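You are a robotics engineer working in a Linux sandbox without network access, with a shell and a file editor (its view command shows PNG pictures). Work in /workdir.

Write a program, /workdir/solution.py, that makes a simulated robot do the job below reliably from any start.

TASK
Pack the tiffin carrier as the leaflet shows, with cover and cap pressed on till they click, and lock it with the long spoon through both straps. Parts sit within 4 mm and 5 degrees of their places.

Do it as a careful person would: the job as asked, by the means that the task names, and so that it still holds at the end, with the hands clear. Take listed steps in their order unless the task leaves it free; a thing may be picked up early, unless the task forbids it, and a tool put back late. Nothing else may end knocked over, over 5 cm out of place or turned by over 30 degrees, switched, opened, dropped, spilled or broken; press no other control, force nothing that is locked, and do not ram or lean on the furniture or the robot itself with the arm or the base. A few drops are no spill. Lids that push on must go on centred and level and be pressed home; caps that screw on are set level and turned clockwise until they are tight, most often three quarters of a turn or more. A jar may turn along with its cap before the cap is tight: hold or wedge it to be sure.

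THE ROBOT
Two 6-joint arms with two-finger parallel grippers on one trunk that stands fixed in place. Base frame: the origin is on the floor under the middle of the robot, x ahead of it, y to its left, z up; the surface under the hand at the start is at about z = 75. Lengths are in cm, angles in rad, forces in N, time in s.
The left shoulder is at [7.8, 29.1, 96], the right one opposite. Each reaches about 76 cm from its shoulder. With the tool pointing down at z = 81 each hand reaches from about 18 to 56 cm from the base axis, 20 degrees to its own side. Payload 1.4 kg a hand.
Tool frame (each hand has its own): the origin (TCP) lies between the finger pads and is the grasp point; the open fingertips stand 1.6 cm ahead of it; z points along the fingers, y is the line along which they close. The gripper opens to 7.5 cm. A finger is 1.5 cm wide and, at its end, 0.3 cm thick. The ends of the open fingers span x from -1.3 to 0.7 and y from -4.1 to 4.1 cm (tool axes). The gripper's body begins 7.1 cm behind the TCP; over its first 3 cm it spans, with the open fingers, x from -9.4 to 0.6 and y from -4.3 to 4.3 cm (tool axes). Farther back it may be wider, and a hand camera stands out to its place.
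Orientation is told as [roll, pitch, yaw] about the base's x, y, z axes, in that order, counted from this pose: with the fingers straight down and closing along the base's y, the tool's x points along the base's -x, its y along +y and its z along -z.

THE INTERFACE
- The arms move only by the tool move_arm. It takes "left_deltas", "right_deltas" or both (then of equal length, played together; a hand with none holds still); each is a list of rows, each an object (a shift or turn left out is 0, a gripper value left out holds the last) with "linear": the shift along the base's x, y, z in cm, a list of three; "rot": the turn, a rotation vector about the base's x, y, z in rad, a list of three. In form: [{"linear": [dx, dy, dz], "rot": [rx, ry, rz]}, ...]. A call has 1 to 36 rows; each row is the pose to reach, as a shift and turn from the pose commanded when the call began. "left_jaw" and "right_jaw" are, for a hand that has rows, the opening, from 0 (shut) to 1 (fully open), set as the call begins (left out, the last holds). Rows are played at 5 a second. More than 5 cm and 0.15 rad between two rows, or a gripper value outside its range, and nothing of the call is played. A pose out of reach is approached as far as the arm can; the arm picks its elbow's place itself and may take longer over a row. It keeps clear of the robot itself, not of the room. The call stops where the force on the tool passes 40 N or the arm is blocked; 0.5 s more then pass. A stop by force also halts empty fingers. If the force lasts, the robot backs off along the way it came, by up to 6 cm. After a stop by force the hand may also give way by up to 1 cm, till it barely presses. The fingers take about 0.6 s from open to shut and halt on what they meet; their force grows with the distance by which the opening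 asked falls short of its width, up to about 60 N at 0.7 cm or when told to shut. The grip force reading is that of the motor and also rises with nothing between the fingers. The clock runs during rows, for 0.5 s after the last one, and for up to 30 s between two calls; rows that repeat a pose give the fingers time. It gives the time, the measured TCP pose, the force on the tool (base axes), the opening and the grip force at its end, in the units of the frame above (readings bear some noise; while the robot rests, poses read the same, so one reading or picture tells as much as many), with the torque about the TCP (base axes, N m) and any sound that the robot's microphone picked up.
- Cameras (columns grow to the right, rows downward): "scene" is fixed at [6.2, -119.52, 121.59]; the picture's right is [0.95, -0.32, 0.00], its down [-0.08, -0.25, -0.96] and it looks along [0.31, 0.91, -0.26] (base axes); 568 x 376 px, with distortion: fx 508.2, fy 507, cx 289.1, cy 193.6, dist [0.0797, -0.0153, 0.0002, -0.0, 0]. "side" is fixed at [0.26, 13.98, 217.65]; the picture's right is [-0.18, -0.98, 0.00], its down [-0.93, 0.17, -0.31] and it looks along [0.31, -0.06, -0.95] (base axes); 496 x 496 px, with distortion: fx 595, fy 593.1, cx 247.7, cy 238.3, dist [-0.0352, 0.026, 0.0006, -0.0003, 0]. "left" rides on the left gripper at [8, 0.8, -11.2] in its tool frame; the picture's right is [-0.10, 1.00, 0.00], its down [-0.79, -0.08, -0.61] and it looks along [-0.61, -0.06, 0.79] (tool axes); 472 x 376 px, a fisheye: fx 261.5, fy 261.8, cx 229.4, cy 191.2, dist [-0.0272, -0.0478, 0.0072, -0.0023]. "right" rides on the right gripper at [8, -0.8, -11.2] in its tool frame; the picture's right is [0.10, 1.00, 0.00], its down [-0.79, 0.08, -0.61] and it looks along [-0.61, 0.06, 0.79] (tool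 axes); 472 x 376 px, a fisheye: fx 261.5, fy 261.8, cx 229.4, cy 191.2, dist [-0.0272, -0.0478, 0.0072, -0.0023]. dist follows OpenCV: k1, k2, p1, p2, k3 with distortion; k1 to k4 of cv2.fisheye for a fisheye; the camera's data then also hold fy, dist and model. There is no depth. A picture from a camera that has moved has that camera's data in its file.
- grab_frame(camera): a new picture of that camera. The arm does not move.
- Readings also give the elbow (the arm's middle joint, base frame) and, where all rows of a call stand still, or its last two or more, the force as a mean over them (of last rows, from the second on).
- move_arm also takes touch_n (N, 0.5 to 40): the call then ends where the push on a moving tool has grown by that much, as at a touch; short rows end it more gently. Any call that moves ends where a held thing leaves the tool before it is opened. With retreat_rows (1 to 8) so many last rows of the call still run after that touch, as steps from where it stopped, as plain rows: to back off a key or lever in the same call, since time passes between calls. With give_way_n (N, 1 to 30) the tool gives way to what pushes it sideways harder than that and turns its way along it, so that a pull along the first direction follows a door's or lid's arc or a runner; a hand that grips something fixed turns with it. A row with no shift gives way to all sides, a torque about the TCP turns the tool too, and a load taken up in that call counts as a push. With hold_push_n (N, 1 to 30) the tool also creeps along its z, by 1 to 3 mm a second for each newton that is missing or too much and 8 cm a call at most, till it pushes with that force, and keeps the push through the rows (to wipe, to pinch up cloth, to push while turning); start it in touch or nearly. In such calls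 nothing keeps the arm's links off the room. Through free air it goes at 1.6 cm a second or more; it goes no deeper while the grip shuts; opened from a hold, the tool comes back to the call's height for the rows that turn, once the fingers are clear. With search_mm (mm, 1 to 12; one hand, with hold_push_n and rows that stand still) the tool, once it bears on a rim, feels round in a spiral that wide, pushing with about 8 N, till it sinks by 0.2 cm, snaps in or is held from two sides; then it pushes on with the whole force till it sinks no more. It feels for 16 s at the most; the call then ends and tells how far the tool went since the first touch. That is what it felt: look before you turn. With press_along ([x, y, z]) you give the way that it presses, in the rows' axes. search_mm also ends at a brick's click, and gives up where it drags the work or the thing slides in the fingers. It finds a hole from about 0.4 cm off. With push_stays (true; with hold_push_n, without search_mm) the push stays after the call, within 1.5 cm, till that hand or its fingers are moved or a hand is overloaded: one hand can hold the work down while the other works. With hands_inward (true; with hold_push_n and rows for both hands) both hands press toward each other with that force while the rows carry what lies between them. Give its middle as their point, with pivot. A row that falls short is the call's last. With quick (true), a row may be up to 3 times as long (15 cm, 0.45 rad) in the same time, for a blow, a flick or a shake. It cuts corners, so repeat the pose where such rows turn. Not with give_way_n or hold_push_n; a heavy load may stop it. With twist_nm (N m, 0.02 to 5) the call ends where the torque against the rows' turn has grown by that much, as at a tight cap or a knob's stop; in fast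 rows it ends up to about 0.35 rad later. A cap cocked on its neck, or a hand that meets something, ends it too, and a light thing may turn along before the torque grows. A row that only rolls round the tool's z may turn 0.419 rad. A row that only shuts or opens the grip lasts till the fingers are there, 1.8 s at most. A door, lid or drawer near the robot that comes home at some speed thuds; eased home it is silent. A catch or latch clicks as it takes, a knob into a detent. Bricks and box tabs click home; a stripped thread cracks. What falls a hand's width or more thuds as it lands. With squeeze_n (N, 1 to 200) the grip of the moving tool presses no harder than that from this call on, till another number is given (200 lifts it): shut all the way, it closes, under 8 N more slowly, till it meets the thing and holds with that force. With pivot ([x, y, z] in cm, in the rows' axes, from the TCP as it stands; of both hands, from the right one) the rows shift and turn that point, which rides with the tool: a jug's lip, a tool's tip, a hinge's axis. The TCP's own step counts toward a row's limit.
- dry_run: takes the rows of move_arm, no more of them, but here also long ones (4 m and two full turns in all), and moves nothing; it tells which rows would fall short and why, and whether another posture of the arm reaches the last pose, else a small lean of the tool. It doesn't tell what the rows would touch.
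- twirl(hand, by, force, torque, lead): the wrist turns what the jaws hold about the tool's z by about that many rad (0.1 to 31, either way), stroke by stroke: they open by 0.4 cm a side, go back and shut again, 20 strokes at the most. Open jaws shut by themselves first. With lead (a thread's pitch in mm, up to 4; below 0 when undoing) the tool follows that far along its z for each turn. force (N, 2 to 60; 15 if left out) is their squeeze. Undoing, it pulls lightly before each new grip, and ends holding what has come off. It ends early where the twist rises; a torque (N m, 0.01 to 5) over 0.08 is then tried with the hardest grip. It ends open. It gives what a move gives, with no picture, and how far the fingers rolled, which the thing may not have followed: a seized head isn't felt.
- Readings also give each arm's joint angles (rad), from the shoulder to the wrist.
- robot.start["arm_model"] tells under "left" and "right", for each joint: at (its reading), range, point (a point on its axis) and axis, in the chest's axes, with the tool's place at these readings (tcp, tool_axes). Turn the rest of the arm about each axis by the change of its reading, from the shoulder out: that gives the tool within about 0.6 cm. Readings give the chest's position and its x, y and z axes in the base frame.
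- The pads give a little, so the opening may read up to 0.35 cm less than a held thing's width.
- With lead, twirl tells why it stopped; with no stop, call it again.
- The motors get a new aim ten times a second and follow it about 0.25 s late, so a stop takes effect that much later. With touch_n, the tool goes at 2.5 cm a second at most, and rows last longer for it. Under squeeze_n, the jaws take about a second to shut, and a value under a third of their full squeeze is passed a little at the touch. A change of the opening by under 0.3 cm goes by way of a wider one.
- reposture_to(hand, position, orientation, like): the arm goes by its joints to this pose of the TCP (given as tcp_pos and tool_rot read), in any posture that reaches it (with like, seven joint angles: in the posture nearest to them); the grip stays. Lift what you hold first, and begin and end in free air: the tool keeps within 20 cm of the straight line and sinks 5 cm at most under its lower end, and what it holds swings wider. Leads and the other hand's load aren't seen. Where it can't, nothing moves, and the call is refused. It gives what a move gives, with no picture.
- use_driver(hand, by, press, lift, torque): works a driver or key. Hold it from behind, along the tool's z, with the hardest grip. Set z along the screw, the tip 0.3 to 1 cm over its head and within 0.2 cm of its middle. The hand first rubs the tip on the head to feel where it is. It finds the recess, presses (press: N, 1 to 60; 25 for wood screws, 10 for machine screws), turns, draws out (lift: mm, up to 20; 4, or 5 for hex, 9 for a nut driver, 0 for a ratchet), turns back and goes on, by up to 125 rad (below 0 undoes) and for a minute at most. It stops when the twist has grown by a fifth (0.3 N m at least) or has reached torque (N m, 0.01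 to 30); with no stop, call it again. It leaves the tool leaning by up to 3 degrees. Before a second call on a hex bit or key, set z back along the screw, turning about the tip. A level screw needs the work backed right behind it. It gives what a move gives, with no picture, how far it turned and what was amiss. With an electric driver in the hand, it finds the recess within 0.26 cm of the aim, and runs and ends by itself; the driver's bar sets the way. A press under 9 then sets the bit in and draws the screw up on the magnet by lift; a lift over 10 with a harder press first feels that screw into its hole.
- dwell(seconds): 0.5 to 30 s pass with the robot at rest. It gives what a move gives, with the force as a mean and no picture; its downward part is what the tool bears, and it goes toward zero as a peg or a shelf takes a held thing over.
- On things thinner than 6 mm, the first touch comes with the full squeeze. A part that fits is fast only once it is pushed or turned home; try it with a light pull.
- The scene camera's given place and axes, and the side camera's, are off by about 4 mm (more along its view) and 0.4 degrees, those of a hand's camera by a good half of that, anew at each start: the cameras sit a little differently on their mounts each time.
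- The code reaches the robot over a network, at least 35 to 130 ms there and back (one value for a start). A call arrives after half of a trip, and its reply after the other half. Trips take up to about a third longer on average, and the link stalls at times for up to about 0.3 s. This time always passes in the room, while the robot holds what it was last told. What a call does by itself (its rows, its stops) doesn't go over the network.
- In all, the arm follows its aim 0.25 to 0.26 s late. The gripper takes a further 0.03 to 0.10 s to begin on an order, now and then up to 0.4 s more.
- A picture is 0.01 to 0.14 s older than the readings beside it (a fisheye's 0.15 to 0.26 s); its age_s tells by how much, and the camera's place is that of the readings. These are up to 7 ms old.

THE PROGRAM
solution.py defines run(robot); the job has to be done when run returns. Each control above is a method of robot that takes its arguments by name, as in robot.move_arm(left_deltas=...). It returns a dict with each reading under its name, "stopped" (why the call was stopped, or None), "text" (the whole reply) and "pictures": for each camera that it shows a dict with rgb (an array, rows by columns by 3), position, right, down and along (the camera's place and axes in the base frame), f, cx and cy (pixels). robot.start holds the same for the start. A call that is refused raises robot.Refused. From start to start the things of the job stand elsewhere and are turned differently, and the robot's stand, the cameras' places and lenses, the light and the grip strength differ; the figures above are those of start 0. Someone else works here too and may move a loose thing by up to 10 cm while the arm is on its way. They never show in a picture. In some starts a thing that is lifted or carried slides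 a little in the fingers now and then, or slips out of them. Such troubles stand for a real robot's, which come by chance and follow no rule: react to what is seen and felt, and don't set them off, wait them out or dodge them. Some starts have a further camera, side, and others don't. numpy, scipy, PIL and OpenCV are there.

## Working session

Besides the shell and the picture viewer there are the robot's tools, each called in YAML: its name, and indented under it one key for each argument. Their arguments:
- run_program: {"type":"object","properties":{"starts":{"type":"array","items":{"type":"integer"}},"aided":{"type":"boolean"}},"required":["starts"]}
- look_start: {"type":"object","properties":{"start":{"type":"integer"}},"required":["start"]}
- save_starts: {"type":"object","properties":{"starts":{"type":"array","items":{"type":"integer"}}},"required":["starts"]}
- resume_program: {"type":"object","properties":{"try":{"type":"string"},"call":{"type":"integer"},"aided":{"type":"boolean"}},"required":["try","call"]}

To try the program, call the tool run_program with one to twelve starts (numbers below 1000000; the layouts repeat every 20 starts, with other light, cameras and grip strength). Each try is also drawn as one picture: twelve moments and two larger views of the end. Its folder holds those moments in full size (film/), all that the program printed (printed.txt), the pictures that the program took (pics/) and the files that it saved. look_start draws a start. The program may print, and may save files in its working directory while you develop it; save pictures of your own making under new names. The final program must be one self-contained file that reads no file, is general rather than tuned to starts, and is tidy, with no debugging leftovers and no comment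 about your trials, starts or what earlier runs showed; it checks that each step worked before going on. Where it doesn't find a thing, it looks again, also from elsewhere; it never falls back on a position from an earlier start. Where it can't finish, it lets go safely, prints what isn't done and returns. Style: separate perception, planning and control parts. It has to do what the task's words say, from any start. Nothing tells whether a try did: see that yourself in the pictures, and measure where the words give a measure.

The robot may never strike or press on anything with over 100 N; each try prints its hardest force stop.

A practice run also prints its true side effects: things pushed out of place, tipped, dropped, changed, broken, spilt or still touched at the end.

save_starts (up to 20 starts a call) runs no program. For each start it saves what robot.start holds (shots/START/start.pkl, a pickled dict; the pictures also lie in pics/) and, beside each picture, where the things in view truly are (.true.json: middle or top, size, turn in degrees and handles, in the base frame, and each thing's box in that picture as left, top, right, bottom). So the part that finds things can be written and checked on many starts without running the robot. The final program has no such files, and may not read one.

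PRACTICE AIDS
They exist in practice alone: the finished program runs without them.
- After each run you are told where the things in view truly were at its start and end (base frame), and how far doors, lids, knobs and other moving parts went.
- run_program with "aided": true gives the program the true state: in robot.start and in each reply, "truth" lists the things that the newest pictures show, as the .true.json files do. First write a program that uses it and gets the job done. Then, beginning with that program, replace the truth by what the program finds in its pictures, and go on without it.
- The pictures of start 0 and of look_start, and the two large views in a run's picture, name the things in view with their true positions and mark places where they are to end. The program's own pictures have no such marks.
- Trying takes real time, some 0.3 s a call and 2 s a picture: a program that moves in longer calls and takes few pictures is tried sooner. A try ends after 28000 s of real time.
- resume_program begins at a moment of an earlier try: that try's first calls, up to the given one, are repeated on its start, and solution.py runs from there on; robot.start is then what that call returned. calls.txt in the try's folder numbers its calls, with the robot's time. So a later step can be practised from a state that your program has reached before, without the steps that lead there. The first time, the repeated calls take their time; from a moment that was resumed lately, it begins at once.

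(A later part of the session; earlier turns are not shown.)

View /workdir/tmp/m_side0.jpg

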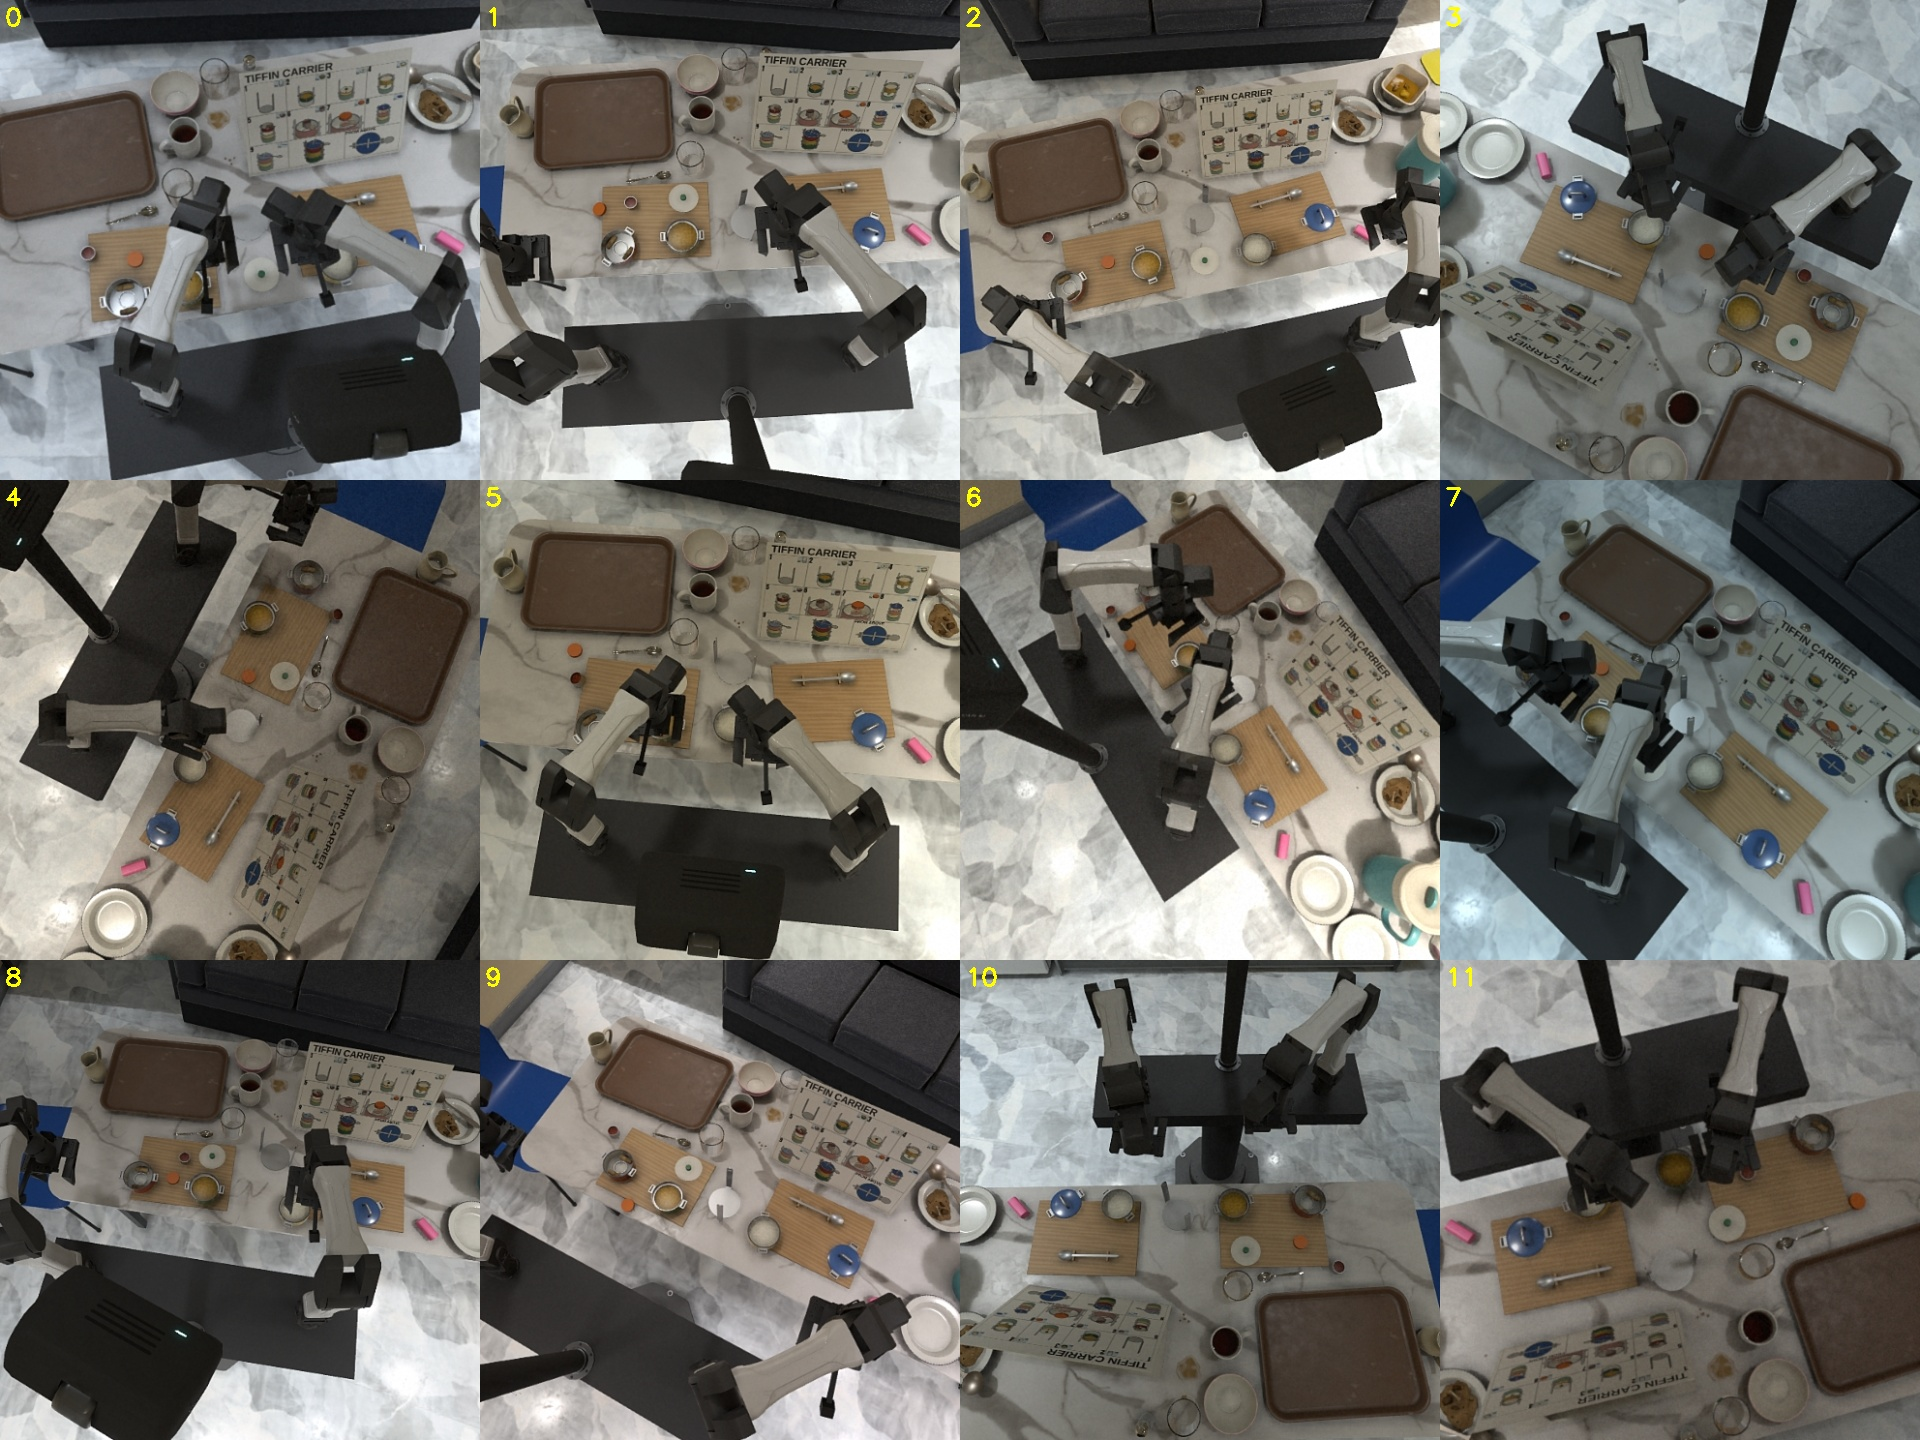

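View /workdir/tmp/m_scene0.jpg

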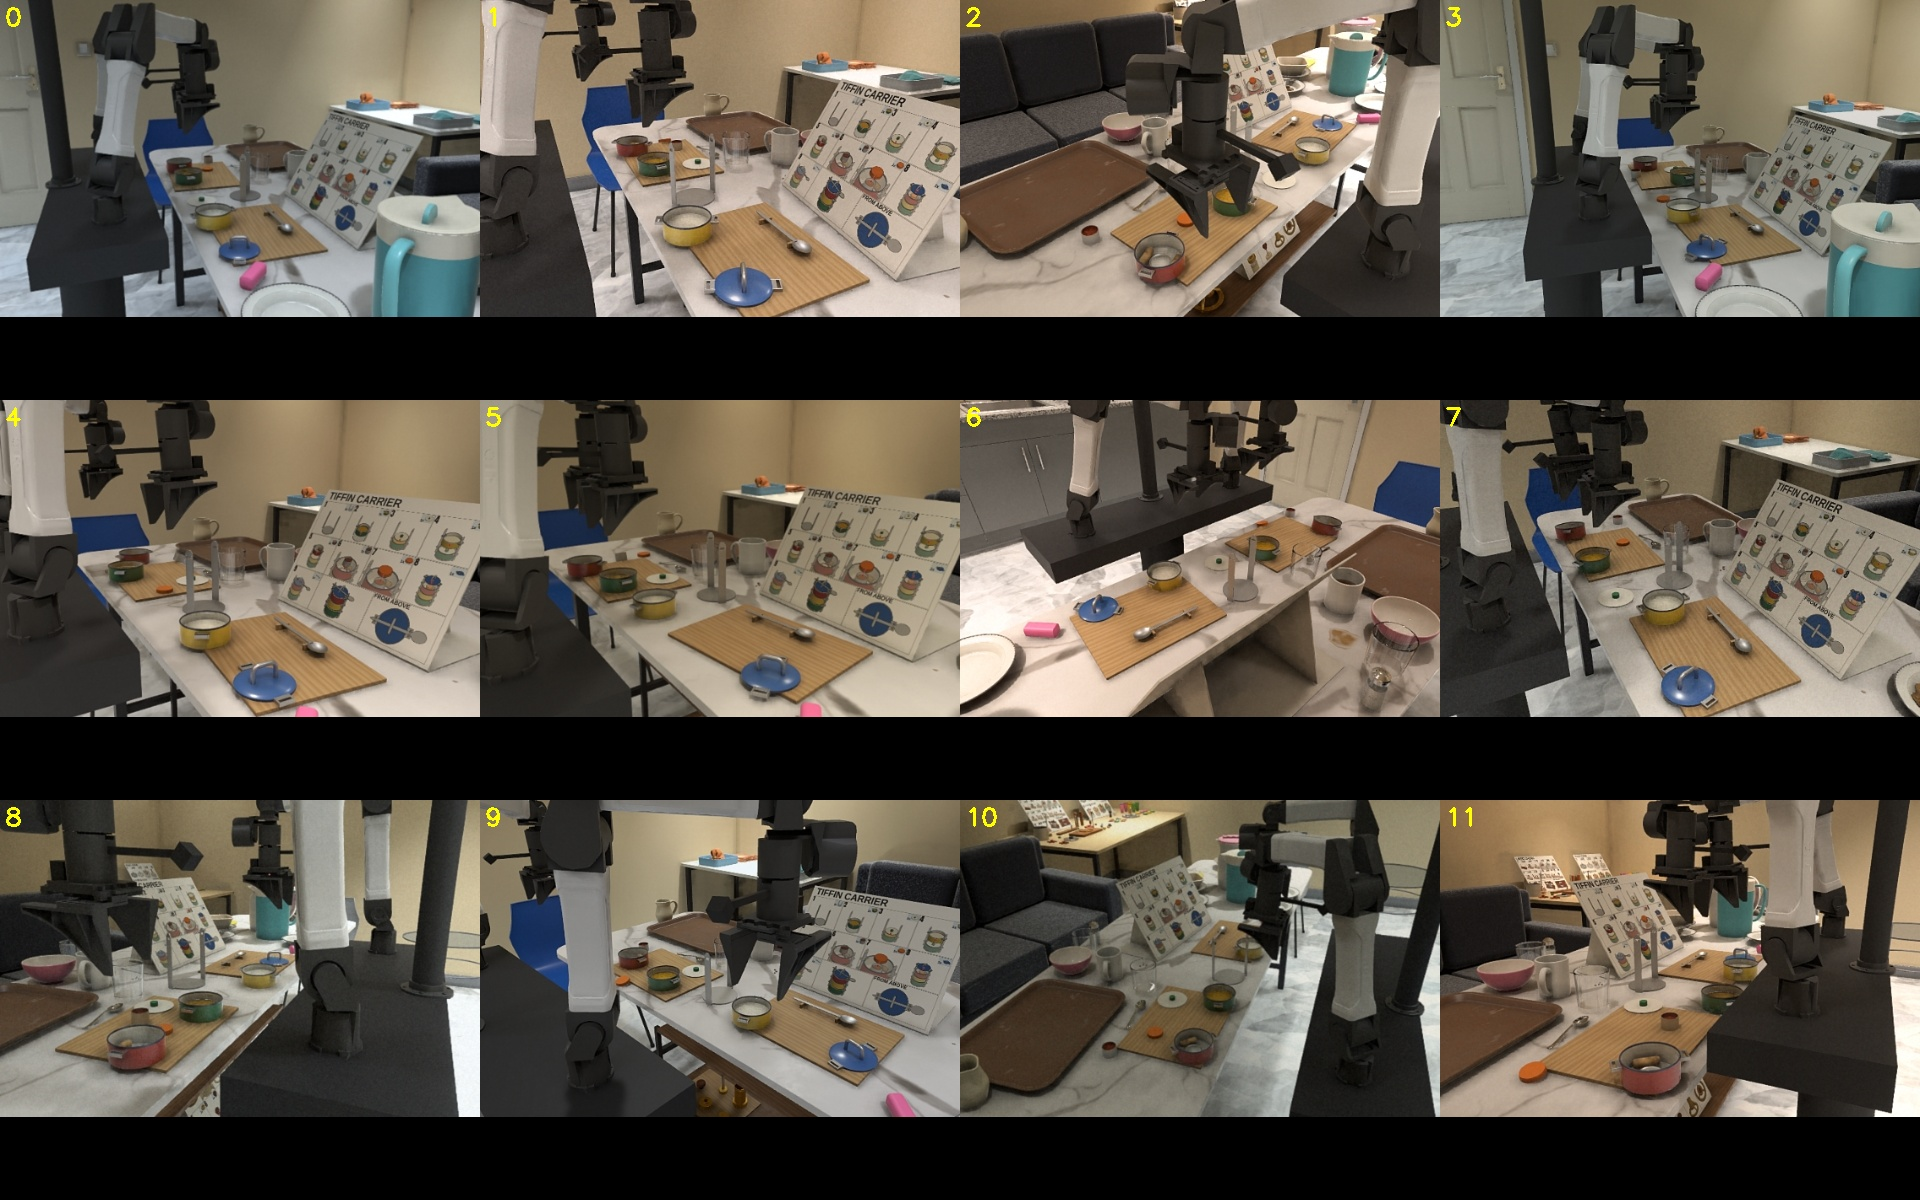

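```bash
cd /workdir; cat > tmp/base.py <<'E'
import numpy as np, cv2, pickle, os, time
from scipy.spatial.transform import Rotation as Rot
R0=np.diag([-1.,1.,-1.])
def rpy(r,p,y): return Rot.from_euler('xyz',[r,p,y]).as_matrix()@R0
class Arm:
    def __init__(s,robot,hand):
        s.robot=robot; s.hand=hand; s.last=robot.start
        s.p=np.array(robot.start[hand+'_tcp_pos'],float); s.R=rpy(*robot.start[hand+'_tool_rot'])
    def go(s,p,R=None,jaw=None,step=3.0,hold=1,**kw):
        p=np.array(p,float); R=s.R if R is None else R
        d=p-s.p; w=Rot.from_matrix(R@s.R.T).as_rotvec()
        n=int(max(1,np.ceil(np.linalg.norm(d)/step),np.ceil(np.linalg.norm(w)/0.12)))
        rows=[{'linear':(d*k/n).tolist(),'rot':(w*k/n).tolist()} for k in list(range(1,n+1))+[n]*hold]
        a={s.hand+'_deltas':rows}
        if jaw is not None: a[s.hand+'_jaw']=jaw
        r=s.robot.move_arm(**a,**kw); s.last=r; s.p=p; s.R=R
        return r
E
cat tmp/base.py > solution.py; cat >> solution.py <<'E'
def run(robot):
    print(os.getcwd(), os.listdir('.'), os.path.exists('/workdir/tmp'), [a for a in dir(robot) if not a.startswith('_')])
    A=Arm(robot,'right'); L=Arm(robot,'left')
    r=L.go([28,35,102])
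    print(r['text']); print(r.keys(), r['pictures'].keys())
    n=np.array([-0.81,0,0.59]); up=np.array([0.59,0,0.81]); c=np.array([68.,-22,88])
    R=rpy(0,-0.75,0)
    out=[]
    for v in (8,0):
      for y in (12,0,-12) if v else (-12,0,12):
        t=c+up*v+np.array([0,y,0])
        cam=t+n*21
        p=cam-R@np.array([8,-0.8,-11.2])
        r=A.go(p,R)
        print(p, r['right_tcp_pos'],r['right_tool_rot'],r['stopped'],r['right_force'],r['time_s'],list(r['pictures']))
        g=robot.grab_frame(camera='right')
    print(g['text'],g.keys())
E
```

```text
(no output)
```

run_program:
  starts: [0]

```text
start 0: the program ran to its end; ended at 13 s after 13 calls; force stops 0; side effects: none; picture: runs/003_start0/film.png
truly, at the start (base frame, cm): carrier frame middle [47.6, 3.5, 82.6], turned -116.0 degrees; dal tin middle [33.0, 21.8, 77.8], turned -93.0 degrees; rice tin middle [32.0, -16.4, 77.8], turned -171.0 degrees; bread tin middle [32.5, 36.7, 77.8], turned 92.0 degrees; pickle pot middle [45.6, 44.7, 77.1], turned 26.0 degrees; carrier lid middle [33.6, -33.9, 77.8], turned 73.0 degrees; locking spoon middle [48.0, -21.5, 76.9], turned -90.0 degrees; dal cover middle [33.1, 2.6, 75.7], turned 23.0 degrees; pot cap middle [42.5, 33.5, 76.3], turned -20.0 degrees; first tiffin board middle [39.2, 29.5, 75.4], turned -93.0 degrees; second tiffin board middle [42.0, -23.5, 76.0], turned -90.0 degrees; tumbler middle [58.0, 19.5, 79.6], turned -90.0 degrees; teaspoon middle [54.5, 33.0, 75.7], turned -84.0 degrees
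truly, at the end (base frame, cm): carrier frame middle [47.6, 3.5, 82.6], turned -116.0 degrees; dal tin middle [33.0, 21.8, 77.8], turned -93.0 degrees; rice tin middle [32.0, -16.4, 77.8], turned -171.0 degrees; bread tin middle [32.5, 36.7, 77.8], turned 92.0 degrees; pickle pot middle [45.6, 44.7, 77.1], turned 26.0 degrees; carrier lid middle [33.6, -33.9, 77.8], turned 73.0 degrees; locking spoon middle [48.0, -21.5, 76.9], turned -90.0 degrees; dal cover middle [33.1, 2.6, 75.7], turned 23.0 degrees; pot cap middle [42.5, 33.5, 76.3], turned -20.0 degrees; second tiffin board middle [42.0, -23.5, 76.0], turned -90.0 degrees; first tiffin board middle [39.2, 29.5, 75.4], turned -93.0 degrees; leaflet middle [69.7, -20.2, 88.3], turned -90.0 degrees; tumbler middle [58.0, 19.5, 79.6], turned -90.0 degrees; teaspoon middle [54.5, 33.0, 75.7], turned -84.0 degrees; mug middle [71.5, 17.5, 79.7], turned 110.0 degrees; toothpick holder middle [32.9, -46.1, 76.4], turned -46.0 degrees
/workdir/runs/003_start0 ['.link', 'solution.py', 'printed.txt', 'pics'] True ['Refused', 'start']
time_s: 2.2
left_tcp_pos: [27.95, 35.1, 101.94]
left_tool_rot: [0.005, 0.014, 0.002]
left_force: [0.5, 0.0, 0.6]
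left_ft_torque: [-0.01, 0.02, -0.02]
left_opening: 7.52
left_grasp_force: 0.0
left_joint angles: [-0.187, 0.005, 0.0, 1.665, 1.484, 1.58, -0.183]
left_elbow: [8.11, 30.4, 122.38]
right_tcp_pos: [27.01, -4.98, 100.55]
right_tool_rot: [-0.004, -0.007, 0.005]
right_force: [0.4, -0.9, -0.6]
right_ft_torque: [-0.03, 0.02, 0.02]
right_opening: 7.52
right_grasp_force: 0.1
right_joint angles: [0.782, 0.333, 0.0, 1.332, 1.473, 1.578, 0.777]
right_elbow: [13.49, -22.5, 120.99]
left joints allow a turn about the tool's z of: [1.92, -2.443]
chest position: [0.0, 0.01, 96.0]
chest axes: [[1.0, 0.0, 0.0], [0.0, 1.0, 0.0], [0.0, 0.0, 1.0]]
dict_keys(['stopped', 'text', 'time_s', 'left_tcp_pos', 'left_tool_rot', 'left_force', 'left_ft_torque', 'left_opening', 'left_grasp_force', 'left_joint angles', 'left_elbow', 'right_tcp_pos', 'right_tool_rot', 'right_force', 'right_ft_torque', 'right_opening', 'right_grasp_force', 'right_joint angles', 'right_elbow', "left joints allow a turn about the tool's z of", 'chest position', 'chest axes', 'pictures']) dict_keys([])
[ 69.19786506  -9.2        104.12819475] [47.89, -7.06, 102.69] [0.005, -0.386, -0.002] None [-0.9, 0.5, 0.0] 4.3 []
[ 69.19786506 -21.2        104.12819475] [48.08, -19.26, 101.12] [-0.01, -0.359, 0.0] None [-0.6, 0.3, -1.2] 5.9 []
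[ 69.19786506 -33.2        104.12819475] [48.29, -31.22, 101.81] [-0.002, -0.377, -0.004] None [0.1, 0.1, 0.0] 7.7 []
[ 64.47786506 -33.2         97.64819475] [43.72, -31.13, 95.36] [-0.002, -0.38, -0.002] None [2.4, 0.0, 0.6] 9.1 []
[ 64.47786506 -21.2         97.64819475] [43.75, -19.39, 95.69] [0.011, -0.398, 0.005] None [-0.6, -0.4, -0.1] 10.9 []
[64.47786506 -9.2        97.64819475] [43.63, -7.22, 95.87] [0.014, -0.396, 0.005] None [-0.6, -1.2, -0.6] 12.4 []
taken dict_keys(['stopped', 'text', 'taken', 'pictures'])
```

```bash
cd /workdir; ls runs/003_start0 runs/003_start0/pics; cat runs/003_start0/calls.txt | cut -c1-400
```

```text
runs/003_start0:
calls.txt
film
film.png
pics
printed.txt
solution.py

runs/003_start0/pics:
000_left.json
000_left.png
000_right.json
000_right.png
000_scene.json
000_scene.png
000_side.json
000_side.png
003_right.json
003_right.png
006_right.json
006_right.png
008_right.json
008_right.png
010_right.json
010_right.png
012_right.json
012_right.png
015_right.json
015_right.png
1 2.2 s move_arm
2 4.3 s move_arm
3 4.3 s grab_frame
4 5.9 s move_arm
5 5.9 s grab_frame
6 7.7 s move_arm
7 7.7 s grab_frame
8 9.1 s move_arm
9 9.1 s grab_frame
10 10.9 s move_arm
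11 10.9 s grab_frame
12 12.4 s move_arm
13 12.5 s grab_frame
```

View /workdir/runs/003_start0/film.png

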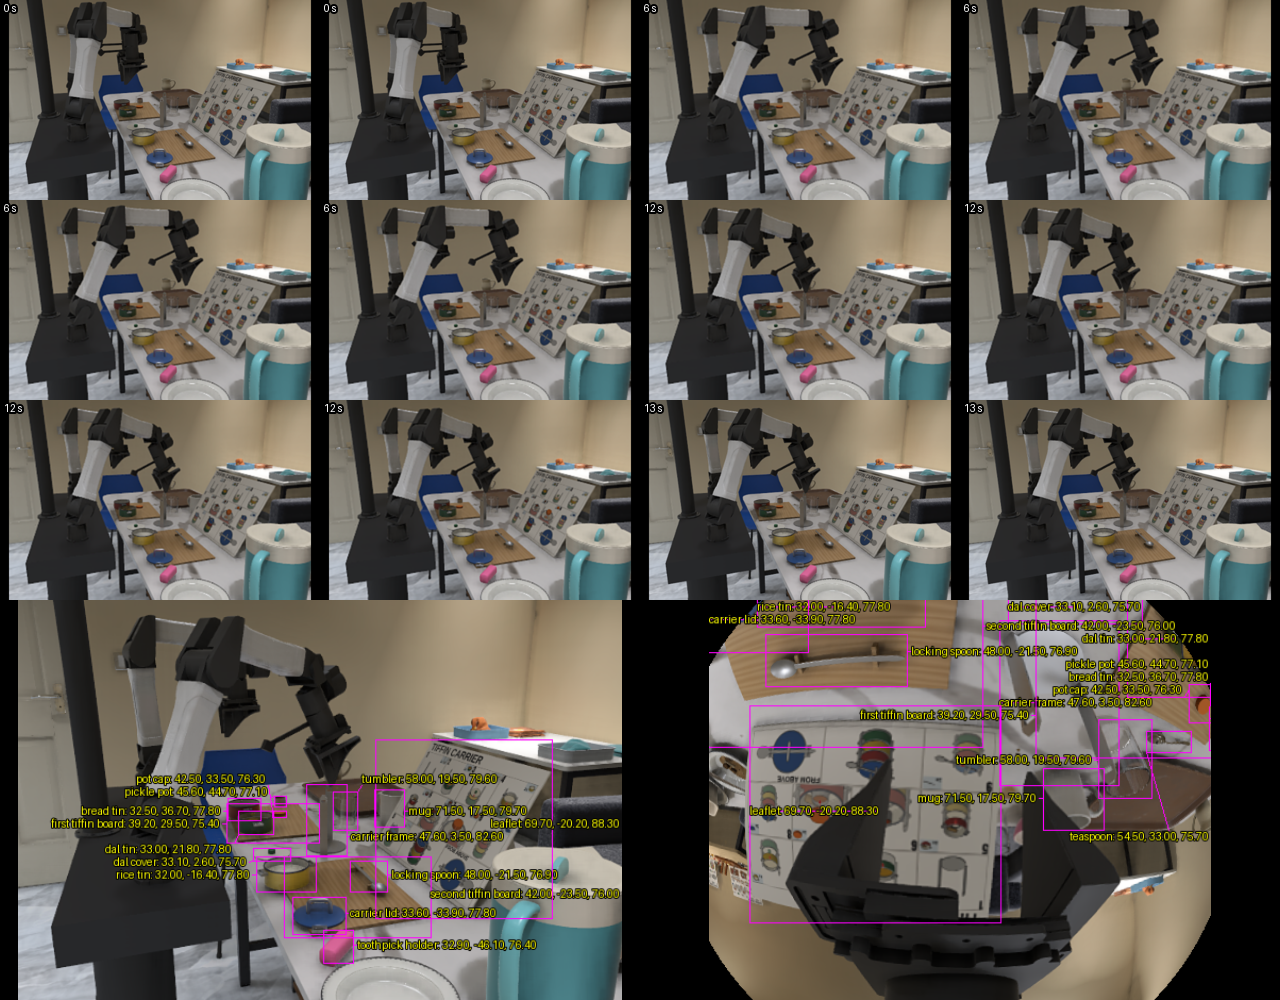

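```bash
cd /workdir; cat > tmp/kin.py <<'E'
import numpy as np
from scipy.spatial.transform import Rotation as Rot
R0=np.diag([-1.,1.,-1.])
def rpy(r,p,y): return Rot.from_euler('xyz',[r,p,y]).as_matrix()@R0
def rv(w):
    t=np.linalg.norm(w)
    if t<1e-12: return np.eye(3)
    k=w/t; K=np.array([[0,-k[2],k[1]],[k[2],0,-k[0]],[-k[1],k[0],0]])
    return np.eye(3)+np.sin(t)*K+(1-np.cos(t))*K@K
def lg(R): return Rot.from_matrix(R).as_rotvec()
J=[0,1,3,4,5,6]
class Kin:
    def __init__(s,start,hand):
        m=start['arm_model'][hand]; c=np.array(start['chest position'])
        s.at=np.array(m['at'])[J]; s.rng=np.array(m['range'])[J]
        s.pt=np.array(m['point'])[J]+c; s.ax=np.array(m['axis'])[J]; s.ax/=np.linalg.norm(s.ax,axis=1)[:,None]
        s.tcp=np.array(m['tcp'])+c; s.R=Rot.from_matrix(np.array(m['tool_axes']).T).as_matrix()
    def fk(s,q,full=False):
        R=np.eye(3); t=np.zeros(3); P=[];A=[]
        for i in range(6):
            P.append(R@s.pt[i]+t); A.append(R@s.ax[i])
            Q=rv(s.ax[i]*(q[i]-s.at[i])); t=t+R@(s.pt[i]-Q@s.pt[i]); R=R@Q
        p=R@s.tcp+t
        if full: return p,R@s.R,np.array(P),np.array(A)
        return p,R@s.R
    def ik(s,p,R,q=None):
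        q=s.at.copy() if q is None else np.array(q,float)
        for it in range(60):
            pp,RR,P,A=s.fk(q,True)
            e=np.r_[p-pp,20*lg(R@RR.T)]
            if np.linalg.norm(e)<1e-3: break
            Jm=np.vstack([np.cross(A,pp-P).T,20*A.T])
            dq=np.linalg.solve(Jm.T@Jm+0.5*np.eye(6),Jm.T@e)
            dq*=min(1,0.4/np.abs(dq).max())
            q=np.clip(q+dq,s.rng[:,0],s.rng[:,1])
        return q,np.linalg.norm(e)
E
python3 - <<'E'
import sys; sys.path.insert(0,'tmp')
from kin import *
import pickle
np.set_printoptions(precision=2,suppress=True,linewidth=150)
s=pickle.load(open('shots/0/start.pkl','rb'))
K=Kin(s,'right')
p,R,P,A=K.fk(np.array([0,0,np.pi/2,np.pi/2,np.pi/2,0]),True);print(p,R,P,A,sep='\n')
print(K.ik(np.array([69.2,-9.2,104.1]),rpy(0,-.75,0)))
print(K.ik(np.array([48,-7,102.4]),rpy(0,-.375,0)))
for z in (77,81,85,90,95,100,105):
  for pitch in (0,-0.3,-0.6):
    o=[]
    for yaw in (0,np.pi/2,np.pi):
        ok=[r for r in range(10,80) if K.ik(np.array([6.+r,-30,z]),rpy(0,pitch,0)@rv(np.array([0,0,yaw*0.6])))[1]<0.05]
        o.append((min(ok),max(ok)) if ok else None)
    print(z,pitch,o)
E
```

```text
[ 28.1  -29.99 104.37]
[[-1.  0.  0.]
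 [ 0.  1.  0.]
 [-0.  0. -1.]]
[[  6.   -29.99  91.91]
 [  8.   -29.99  96.  ]
 [  8.   -29.99 122.4 ]
 [ 32.5  -29.98 128.41]
 [ 36.45 -29.99 121.  ]
 [ 32.5  -29.99 117.48]]
[[ 0.  0.  1.]
 [ 0.  1.  0.]
 [ 0.  1. -0.]
 [ 0.  1. -0.]
 [-1.  0. -0.]
 [ 0.  0. -1.]]
(array([0.36, 0.92, 0.53, 0.91, 1.81, 0.26]), np.float64(6.782868978090835))
(array([0.52, 0.92, 0.27, 1.54, 1.75, 0.49]), np.float64(2.5157628824000673))
77 0 [(10, 49), (10, 50), (10, 54)]
77 -0.3 [(12, 56), (13, 57), (18, 61)]
77 -0.6 [(20, 63), (22, 64), (25, 68)]
81 0 [(10, 48), (10, 50), (10, 54)]
81 -0.3 [(10, 55), (10, 57), (13, 61)]
81 -0.6 [(17, 63), (19, 64), (24, 68)]
85 0 [(10, 47), (10, 49), (10, 53)]
85 -0.3 [(10, 54), (10, 56), (10, 60)]
85 -0.6 [(10, 62), (10, 63), (10, 67)]
90 0 [(10, 45), (10, 47), (10, 50)]
90 -0.3 [(10, 53), (10, 55), (10, 59)]
90 -0.6 [(10, 60), (10, 62), (10, 66)]
95 0 [(10, 41), (10, 43), (10, 47)]
95 -0.3 [(10, 51), (10, 52), (10, 57)]
95 -0.6 [(10, 59), (10, 60), (11, 64)]
100 0 [(10, 35), (11, 37), (15, 41)]
100 -0.3 [(10, 47), (10, 49), (11, 54)]
100 -0.6 [(10, 56), (10, 58), (12, 62)]
105 0 [None, None, None]
105 -0.3 [(11, 42), (13, 45), (15, 50)]
105 -0.6 [(10, 53), (11, 55), (14, 59)]
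```

```bash
cd /workdir; cat > tmp/base.py <<'E'
import sys; sys.path.insert(0,'/workdir/tmp')
import numpy as np, cv2, pickle, os, time
from kin import *
np.set_printoptions(precision=2,suppress=True,linewidth=150)
class Arm:
    def __init__(s,robot,hand):
        s.robot=robot; s.hand=hand; s.last=robot.start; s.K=Kin(pickle.load(open('/workdir/shots/0/start.pkl','rb')) if 'arm_model' not in robot.start else robot.start,hand)
        s.p=np.array(robot.start[hand+'_tcp_pos'],float); s.R=rpy(*robot.start[hand+'_tool_rot'])
    def go(s,p,R=None,jaw=None,step=3.0,hold=1,**kw):
        p=np.array(p,float); R=s.R if R is None else R
        q,e=s.K.ik(p,R)
        if e>0.1: print('UNREACH',p,e); return s.last
        d=p-s.p; w=lg(R@s.R.T)
        n=int(max(1,np.ceil(np.linalg.norm(d)/step),np.ceil(np.linalg.norm(w)/0.12)))
        rows=[{'linear':(d*k/n).tolist(),'rot':(w*k/n).tolist()} for k in list(range(1,n+1))+[n]*hold]
        a={s.hand+'_deltas':rows}
        if jaw is not None: a[s.hand+'_jaw']=jaw
        r=s.robot.move_arm(**a,**kw); s.last=r; s.p=p; s.R=R
        h=s.hand
        extra={k:v for k,v in r.items() if not k.startswith(('left','right','chest')) and k not in('text','pictures','time_s','truth') and v is not None}
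        print(h,p,'err',np.array(r[h+'_tcp_pos'])-p,np.degrees(lg(rpy(*r[h+'_tool_rot'])@R.T)),'F',r[h+'_force'],'open',r[h+'_opening'],r['time_s'],extra)
        return r
    def look(s,t,d,R):
        """camera at distance d from t, which then lies on the ray 22 deg above the picture's middle"""
        ray=R@np.array([-np.sin(0.25),0,np.cos(0.25)])
        cam=np.array(t)-ray*d
        s.go(cam-R@np.array([8,0.8 if s.hand=='left' else -0.8,-11.2]),R)
        return s.robot.grab_frame(camera=s.hand)
E
cat > solution.py <<'E'
import sys; sys.path.insert(0,'/workdir/tmp')
from base import *
def run(robot):
    A=Arm(robot,'right'); L=Arm(robot,'left')
    r=L.go([28,35,102])
    n=np.array([-0.81,0,0.59]); up=np.array([0.59,0,0.81]); c=np.array([69.,-20.2,88])
    R=rpy(0,-1.15,0)
    A.go([40,-10,102],rpy(0,-0.8,0))
    for v,ys in ((8,(14,4,-5,-14)),(-1,(-14,-5,4,14)),(-9,(12,0,-12))):
      for y in ys:
        A.look(c+up*v+np.array([0,y,0]),20,R if v>-5 else rpy(0,-1.0,0))
E
```

```text
(no output)
```

run_program:
  starts: [0]

```text
start 0: the program ran to its end; ended at 23 s after 24 calls; force stops 0; side effects: none; picture: runs/004_start0/film.png
truly, at the start (base frame, cm): carrier frame middle [47.6, 3.5, 82.6], turned -116.0 degrees; dal tin middle [33.0, 21.8, 77.8], turned -93.0 degrees; rice tin middle [32.0, -16.4, 77.8], turned -171.0 degrees; bread tin middle [32.5, 36.7, 77.8], turned 92.0 degrees; pickle pot middle [45.6, 44.7, 77.1], turned 26.0 degrees; carrier lid middle [33.6, -33.9, 77.8], turned 73.0 degrees; locking spoon middle [48.0, -21.5, 76.9], turned -90.0 degrees; dal cover middle [33.1, 2.6, 75.7], turned 23.0 degrees; pot cap middle [42.5, 33.5, 76.3], turned -20.0 degrees; first tiffin board middle [39.2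, 29.5, 75.4], turned -93.0 degrees; second tiffin board middle [42.0, -23.5, 76.0], turned -90.0 degrees; tumbler middle [58.0, 19.5, 79.6], turned -90.0 degrees; teaspoon middle [54.5, 33.0, 75.7], turned -84.0 degrees
truly, at the end (base frame, cm): carrier frame middle [47.6, 3.5, 82.6], turned -116.0 degrees; dal tin middle [33.0, 21.8, 77.8], turned -93.0 degrees; rice tin middle [32.0, -16.4, 77.8], turned -171.0 degrees; bread tin middle [32.5, 36.7, 77.8], turned 92.0 degrees; pickle pot middle [45.6, 44.7, 77.1], turned 26.0 degrees; carrier lid middle [33.6, -33.9, 77.8], turned 73.0 degrees; locking spoon middle [48.0, -21.5, 76.9], turned -90.0 degrees; dal cover middle [33.1, 2.6, 75.7], turned 23.0 degrees; pot cap middle [42.5, 33.5, 76.3], turned -20.0 degrees; leaflet middle [69.7, -20.2, 88.3], turned -90.0 degrees; second tiffin board middle [42.0, -23.5, 76.0], turned -90.0 degrees; chicken scrap middle [68.0, -53.2, 76.5], turned -117.0 degrees; chicken bone middle [69.5, -53.9, 76.6], turned -142.0 degrees; flatbread piece middle [71.5, -54.2, 75.8]; chicken scrap middle [72.2, -54.5, 76.5], turned -105.0 degrees; first tiffin board middle [39.2, 29.5, 75.4], turned -93.0 degrees
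left [ 28.  35. 102.] err [-0.02  0.13 -0.09] [0.29 0.4  0.23] F [0.4, 0.0, 0.4] open 7.52 2.1 {}
right [ 40. -10. 102.] err [-0.19  0.38 -0.07] [0.08 0.75 0.31] F [0.0, 1.5, 0.5] open 7.52 4.3 {}
right [ 67.5   -5.4  100.61] err [-0.21  0.25  0.38] [ 0.41 -0.35 -0.2 ] F [-1.5, -0.9, -0.4] open 7.52 7.0 {}
right [ 67.5  -15.4  100.61] err [-0.09  0.14 -0.87] [-0.17  0.8  -0.25] F [3.6, 1.7, 0.6] open 7.52 8.6 {}
right [ 67.5  -24.4  100.61] err [-0.02  0.19 -1.12] [ 0.05  0.97 -0.3 ] F [1.9, 0.3, -0.3] open 7.52 10.0 {}
right [ 67.5  -33.4  100.61] err [-0.07  0.17 -1.01] [ 0.27  0.97 -0.11] F [1.0, -0.2, -0.8] open 7.52 11.6 {}
right [ 62.19 -33.4   93.32] err [ 0.04  0.27 -0.9 ] [ 0.29  0.97 -0.18] F [0.9, 1.0, -1.0] open 7.52 13.2 {}
right [ 62.19 -24.4   93.32] err [-0.36 -0.19 -0.89] [-0.39  0.91  0.54] F [-0.5, 0.1, -0.1] open 7.52 14.8 {}
right [ 62.19 -15.4   93.32] err [-0.26 -0.05  0.46] [ 0.   -0.8   0.57] F [-1.5, -1.1, -1.5] open 7.52 16.2 {}
right [62.19 -5.4  93.32] err [-0.15 -0.01  0.55] [ 0.09 -0.69  0.5 ] F [-1.0, -0.1, 0.1] open 7.52 17.8 {}
right [58.46 -7.4  87.7 ] err [ 0.11  0.38 -0.06] [-0.21 -0.46  0.35] F [1.1, 0.5, 0.7] open 7.52 19.2 {}
right [ 58.46 -19.4   87.7 ] err [-0.03 -0.03 -0.83] [-0.09  0.97 -0.43] F [0.6, 0.1, -0.4] open 7.52 20.8 {}
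right [ 58.46 -31.4   87.7 ] err [-0.18 -0.01 -0.81] [ 0.23  1.2  -0.35] F [0.7, 0.3, -0.6] open 7.52 22.6 {}
```

```bash
cd /workdir; cat > tmp/cam.py <<'E'
import numpy as np, cv2, json, glob
def load(path):
    d=json.load(open(path[:-4]+'.json')); d['rgb']=cv2.imread(path)[:,:,::-1].copy(); return d
def camR(d): 
    R=np.array([d['right'],d['down'],d['along']]).T
    u,_,v=np.linalg.svd(R); return u@v
def proj_cam(d,X):
    x,y,z=X[...,0],X[...,1],X[...,2]; k=d['dist']
    if d['model']=='fisheye':
        r=np.hypot(x,y)+1e-12; th=np.arctan2(r,z); t2=th*th
        s=th*(1+t2*(k[0]+t2*(k[1]+t2*(k[2]+t2*k[3]))))/r
        a,b=x*s,y*s
    else:
        a,b=x/z,y/z; r2=a*a+b*b; g=1+r2*(k[0]+r2*(k[1]+r2*k[4]))
        a,b=a*g+2*k[2]*a*b+k[3]*(r2+2*a*a),b*g+k[2]*(r2+2*b*b)+2*k[3]*a*b
    return np.stack([d['f']*a+d['cx'],d['fy']*b+d['cy']],-1)
def proj(d,X): return proj_cam(d,(np.asarray(X,float)-np.array(d['position']))@camR(d))
def plane_view(d,c,u,v,w,h,s):
    a,b=np.meshgrid((np.arange(int(w*s))+.5)/s-w/2,(np.arange(int(h*s))+.5)/s-h/2)
    X=np.array(c)+a[...,None]*np.array(u)+b[...,None]*np.array(v)
    m=proj(d,X).astype(np.float32)
    return cv2.remap(d['rgb'],m[...,0],m[...,1],cv2.INTER_CUBIC)
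E
python3 - <<'E'
import sys; sys.path.insert(0,'tmp')
from cam import *
fs=sorted(f for f in glob.glob('runs/004_start0/pics/*right.png') if '000_' not in f)
n=np.array([-0.81,0,0.59]); up=np.array([0.59,0,0.81]); c=np.array([69.,-20.2,88])
T=[c+up*v+np.array([0,y,0]) for v,ys in ((8,(14,4,-5,-14)),(-1,(-14,-5,4,14)),(-9,(12,0,-12))) for y in ys]
ims=[plane_view(load(f),t-up*2,[0,-1,0],-up,17,15,36) for f,t in zip(fs,T)]
ims=ims[:4]+ims[4:8][::-1]+ims[8:]+[np.zeros_like(ims[0])]
cv2.imwrite('tmp/a.jpg',np.vstack([np.hstack(ims[i:i+4]) for i in (0,4,8)])[:,:,::-1])
E
```

```text
(no output)
```

View /workdir/tmp/a.jpg

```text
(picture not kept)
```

```bash
cd /workdir; cat > solution.py <<'E'
import sys; sys.path.insert(0,'/workdir/tmp')
from base import *
def run(robot):
    A=Arm(robot,'right'); L=Arm(robot,'left')
    log=[]
    def look(H,name,t,d,R):
        g=H.look(t,d,R); log.append((name,t,H.hand,g['pictures'][H.hand],{k:v for k,v in H.last.items() if k!='pictures'}))
    L.go([28,35,100])
    for name,t in (('rice',[32,-16.4,79.8]),('lid',[33.6,-33.9,78.5]),('spoon',[48,-21.5,77]),('cover',[33.1,2.6,76])):
        for y,p in ((0,0.1),(0,-0.45),(1.2,-0.45)):
            if name=='cover' and y: y=0.5
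            if name=='spoon' and p>0: p=-0.1
            look(A,name,t,17.5 if name!='cover' else 19,rpy(0,p,y))
        A.go(A.p+[0,0,8],rpy(0,-0.2,0))
    A.go([38,-10,100],rpy(0,-0.3,0.5))
    look(A,'frame',[47.6,3.5,90],17,rpy(0,-0.35,0.6))
    look(A,'frame',[47.6,3.5,88],19,rpy(0,-0.8,1.1))
    look(A,'frame',[47.6,3.5,88],19,rpy(0,-1.1,1.1))
    look(A,'frame',[47.6,3.5,88],19,rpy(0,-0.9,0.3))
    A.go(A.p+[0,0,6])
    A.go([30,-30,100],rpy(0,0,0))
    for name,t in (('dal',[33,21.8,79.8]),('bread',[32.5,36.7,79.8]),('pot',[45.6,44.7,78]),('cap',[42.5,33.5,76.5])):
        for y,p in ((0,0.1),(0,-0.45),(1.0,-0.45)):
            if name in('pot','cap') and p>0: p=-0.1
            look(L,name,t,17.5,rpy(0,p,y))
        L.go(L.p+[0,0,8],rpy(0,-0.2,0))
    pickle.dump(log,open('log.pkl','wb'))
E
```

```text
(no output)
```

run_program:
  starts: [0]

```text
start 0: the program ran to its end; ended at 87 s after 67 calls; force stops 0; side effects: none; picture: runs/005_start0/film.png
truly, at the start (base frame, cm): carrier frame middle [47.6, 3.5, 82.6], turned -116.0 degrees; dal tin middle [33.0, 21.8, 77.8], turned -93.0 degrees; rice tin middle [32.0, -16.4, 77.8], turned -171.0 degrees; bread tin middle [32.5, 36.7, 77.8], turned 92.0 degrees; pickle pot middle [45.6, 44.7, 77.1], turned 26.0 degrees; carrier lid middle [33.6, -33.9, 77.8], turned 73.0 degrees; locking spoon middle [48.0, -21.5, 76.9], turned -90.0 degrees; dal cover middle [33.1, 2.6, 75.7], turned 23.0 degrees; pot cap middle [42.5, 33.5, 76.3], turned -20.0 degrees; first tiffin board middle [39.2, 29.5, 75.4], turned -93.0 degrees; second tiffin board middle [42.0, -23.5, 76.0], turned -90.0 degrees; tumbler middle [58.0, 19.5, 79.6], turned -90.0 degrees; teaspoon middle [54.5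, 33.0, 75.7], turned -84.0 degrees
truly, at the end (base frame, cm): carrier frame middle [43.1, 8.5, 82.6], turned 162.0 degrees; dal tin middle [33.4, 22.4, 77.8], turned -91.0 degrees; rice tin middle [32.0, -16.4, 77.8], turned -171.0 degrees; bread tin middle [32.4, 37.3, 77.8], turned 94.0 degrees; pickle pot middle [45.3, 45.7, 77.1], turned 28.0 degrees; carrier lid middle [33.6, -33.9, 77.8], turned 73.0 degrees; locking spoon middle [48.0, -21.5, 76.9], turned -90.0 degrees; dal cover middle [32.2, 7.2, 75.7], turned 21.0 degrees; pot cap middle [42.6, 34.4, 76.3], turned -18.0 degrees; first tiffin board middle [39.3, 30.3, 75.4], turned -91.0 degrees; teaspoon middle [54.5, 33.0, 75.7], turned -84.0 degrees; tumbler middle [58.0, 19.5, 79.6], turned -90.0 degrees; second tiffin board middle [42.0, -23.5, 76.0], turned -90.0 degrees; toothpick holder middle [32.9, -46.1, 76.4], turned -46.0 degrees; holder cap middle [30.5, -48.4, 76.4], turned -49.0 degrees; mug middle [71.5, 17.5, 79.7], turned 110.0 degrees
ht [32.57  3.22 91.93] err [-0.21  0.02  0.37] [ 0.01 -0.86  0.69] F [-0.3, -1.1, -0.7] open 7.52 39.5 {}
right [ 38. -10. 100.] err [ 0.11  0.16 -0.63] [-0.62  0.57 -0.14] F [-0.5, -0.9, 0.2] open 7.52 41.5 {}
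UNREACH [48.6   5.15 96.25] 2.869969329863957
right [45.58  1.3  95.39] err [ 0.06 -0.1   0.59] [-0.11 -0.35 -0.6 ] F [-0.5, -0.2, -0.3] open 7.52 43.7 {}
right [44.65 -0.53 94.21] err [ 0.08  0.15 -0.53] [-0.66  0.34  0.17] F [2.8, 0.5, 0.3] open 7.52 45.1 {}
right [43.93  3.2  95.07] err [ 0.02 -0.24  0.26] [ 0.19 -0.6   0.4 ] F [-0.2, -1.0, -0.3] open 7.52 47.3 {}
right [ 43.93   3.2  101.07] err [ 0.02 -0.04 -1.24] [-1.21  1.05  0.3 ] F [-1.0, 0.7, -0.9] open 7.52 48.5 {}
right [ 30. -30. 100.] err [ 0.01 -0.05  0.27] [-0.17 -1.09 -0.06] F [-1.3, 0.7, -0.3] open 7.52 51.8 {}
left [37.23 21.   85.16] err [-0.43  0.38  0.19] [ 0.68  0.29 -0.18] F [-1.3, 0.0, 0.7] open 7.52 54.2 {}
left [33.8  21.   86.58] err [ 0.07 -0.02 -0.06] [-0.36  0.57 -0.4 ] F [1.1, 0.1, 0.4] open 7.52 55.9 {}
left [34.11 22.04 86.58] err [-0.15  0.02 -0.02] [-0.32  0.02 -0.19] F [-1.0, 0.7, 0.0] open 7.52 58.6 {}
left [34.11 22.04 94.58] err [-0.16 -0.12 -0.03] [ 0.28 -0.34  0.23] F [-1.1, 0.7, -0.3] open 7.52 61.2 {}
left [36.73 35.9  85.16] err [-0.36 -0.45  0.08] [-0.11 -0.11  0.41] F [-1.0, -0.2, 0.0] open 7.52 63.2 {}
left [33.3  35.9  86.58] err [ 0.19  0.01 -0.04] [0.36 0.4  0.17] F [0.8, 0.7, 0.1] open 7.52 65.0 {}
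left [33.61 36.94 86.58] err [-0.12 -0.   -0.14] [-0.28 -0.12 -0.24] F [-1.4, 0.3, 0.1] open 7.52 67.6 {}
left [33.61 36.94 94.58] err [-0.18 -0.07 -0.12] [ 0.28 -0.06  0.34] F [-0.9, -1.0, -0.2] open 7.52 70.2 {}
left [48.68 43.9  84.09] err [ 0.25 -0.33  0.35] [-0.28 -0.57  0.2 ] F [-1.5, -0.1, -0.7] open 7.52 72.3 {}
left [46.4  43.9  84.78] err [ 0.03 -0.04 -0.45] [-0.    0.57  0.29] F [1.2, -0.4, 0.2] open 7.52 73.7 {}
left [46.71 44.94 84.78] err [-0.16  0.09  0.15] [ 0.04 -0.58 -0.28] F [-1.9, -0.7, -0.1] open 7.52 76.3 {}
left [46.71 44.94 92.78] err [-0.04 -0.    0.19] [ 0.67 -0.23  0.31] F [-1.7, -0.4, -0.8] open 7.52 78.9 {}
left [45.58 32.7  82.59] err [0.17 0.2  0.69] [-0.17 -0.69 -0.25] F [-0.3, 0.4, -0.2] open 7.52 80.8 {}
left [43.3  32.7  83.28] err [-0.03  0.   -0.3 ] [ 0.21  0.57 -0.07] F [1.4, -0.3, -0.7] open 7.52 82.2 {}
left [43.61 33.74 83.28] err [-0.15  0.01  0.13] [-0.08 -0.13 -0.36] F [-1.0, -0.1, 0.3] open 7.52 84.8 {}
left [43.61 33.74 91.28] err [-0.06 -0.1   0.02] [ 0.62 -0.4   0.01] F [-2.0, -0.7, -0.7] open 7.52 87.4 {}
```

```bash
cd /workdir; cat > tmp/show.py <<'E'
import sys; sys.path.insert(0,'/workdir/tmp')
from cam import *
import pickle
def pin(d,t,half=7.5,px=560):
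    """pinhole view toward t, z up"""
    c=np.array(d['position']); z=np.array(t,float)-c; z/=np.linalg.norm(z)
    x=-np.array(d['right']); x=x-z*(x@z); x/=np.linalg.norm(x); y=np.cross(z,x)
    return plane_view(d,t,x,y,2*half,2*half,px/(2*half))[:px,:px]
def grid(ims,n,path):
    ims=list(ims)
    h=max(i.shape[0] for i in ims); w=max(i.shape[1] for i in ims)
    ims=[np.pad(i,((0,h-i.shape[0]),(0,w-i.shape[1]),(0,0))) for i in ims]
    while len(ims)%n: ims.append(np.zeros_like(ims[0]))
    cv2.imwrite(path,np.vstack([np.hstack(ims[i:i+n]) for i in range(0,len(ims),n)])[:,:,::-1])
E
python3 - <<'E'
import sys; sys.path.insert(0,'tmp')
from show import *
log=pickle.load(open('runs/005_start0/log.pkl','rb'))
H={'spoon':11,'pot':4.5,'cap':4.5,'cover':6}
ims=[pin(d,t,H.get(n,7.5),500) for n,t,h,d,r in log]
grid(ims[:12],3,'tmp/a.jpg'); grid(ims[16:],3,'tmp/b.jpg')
grid([d['rgb'][::-1,::-1] for n,t,h,d,r in log[12:16]],2,'tmp/c.png')
E
```

```text
(no output)
```

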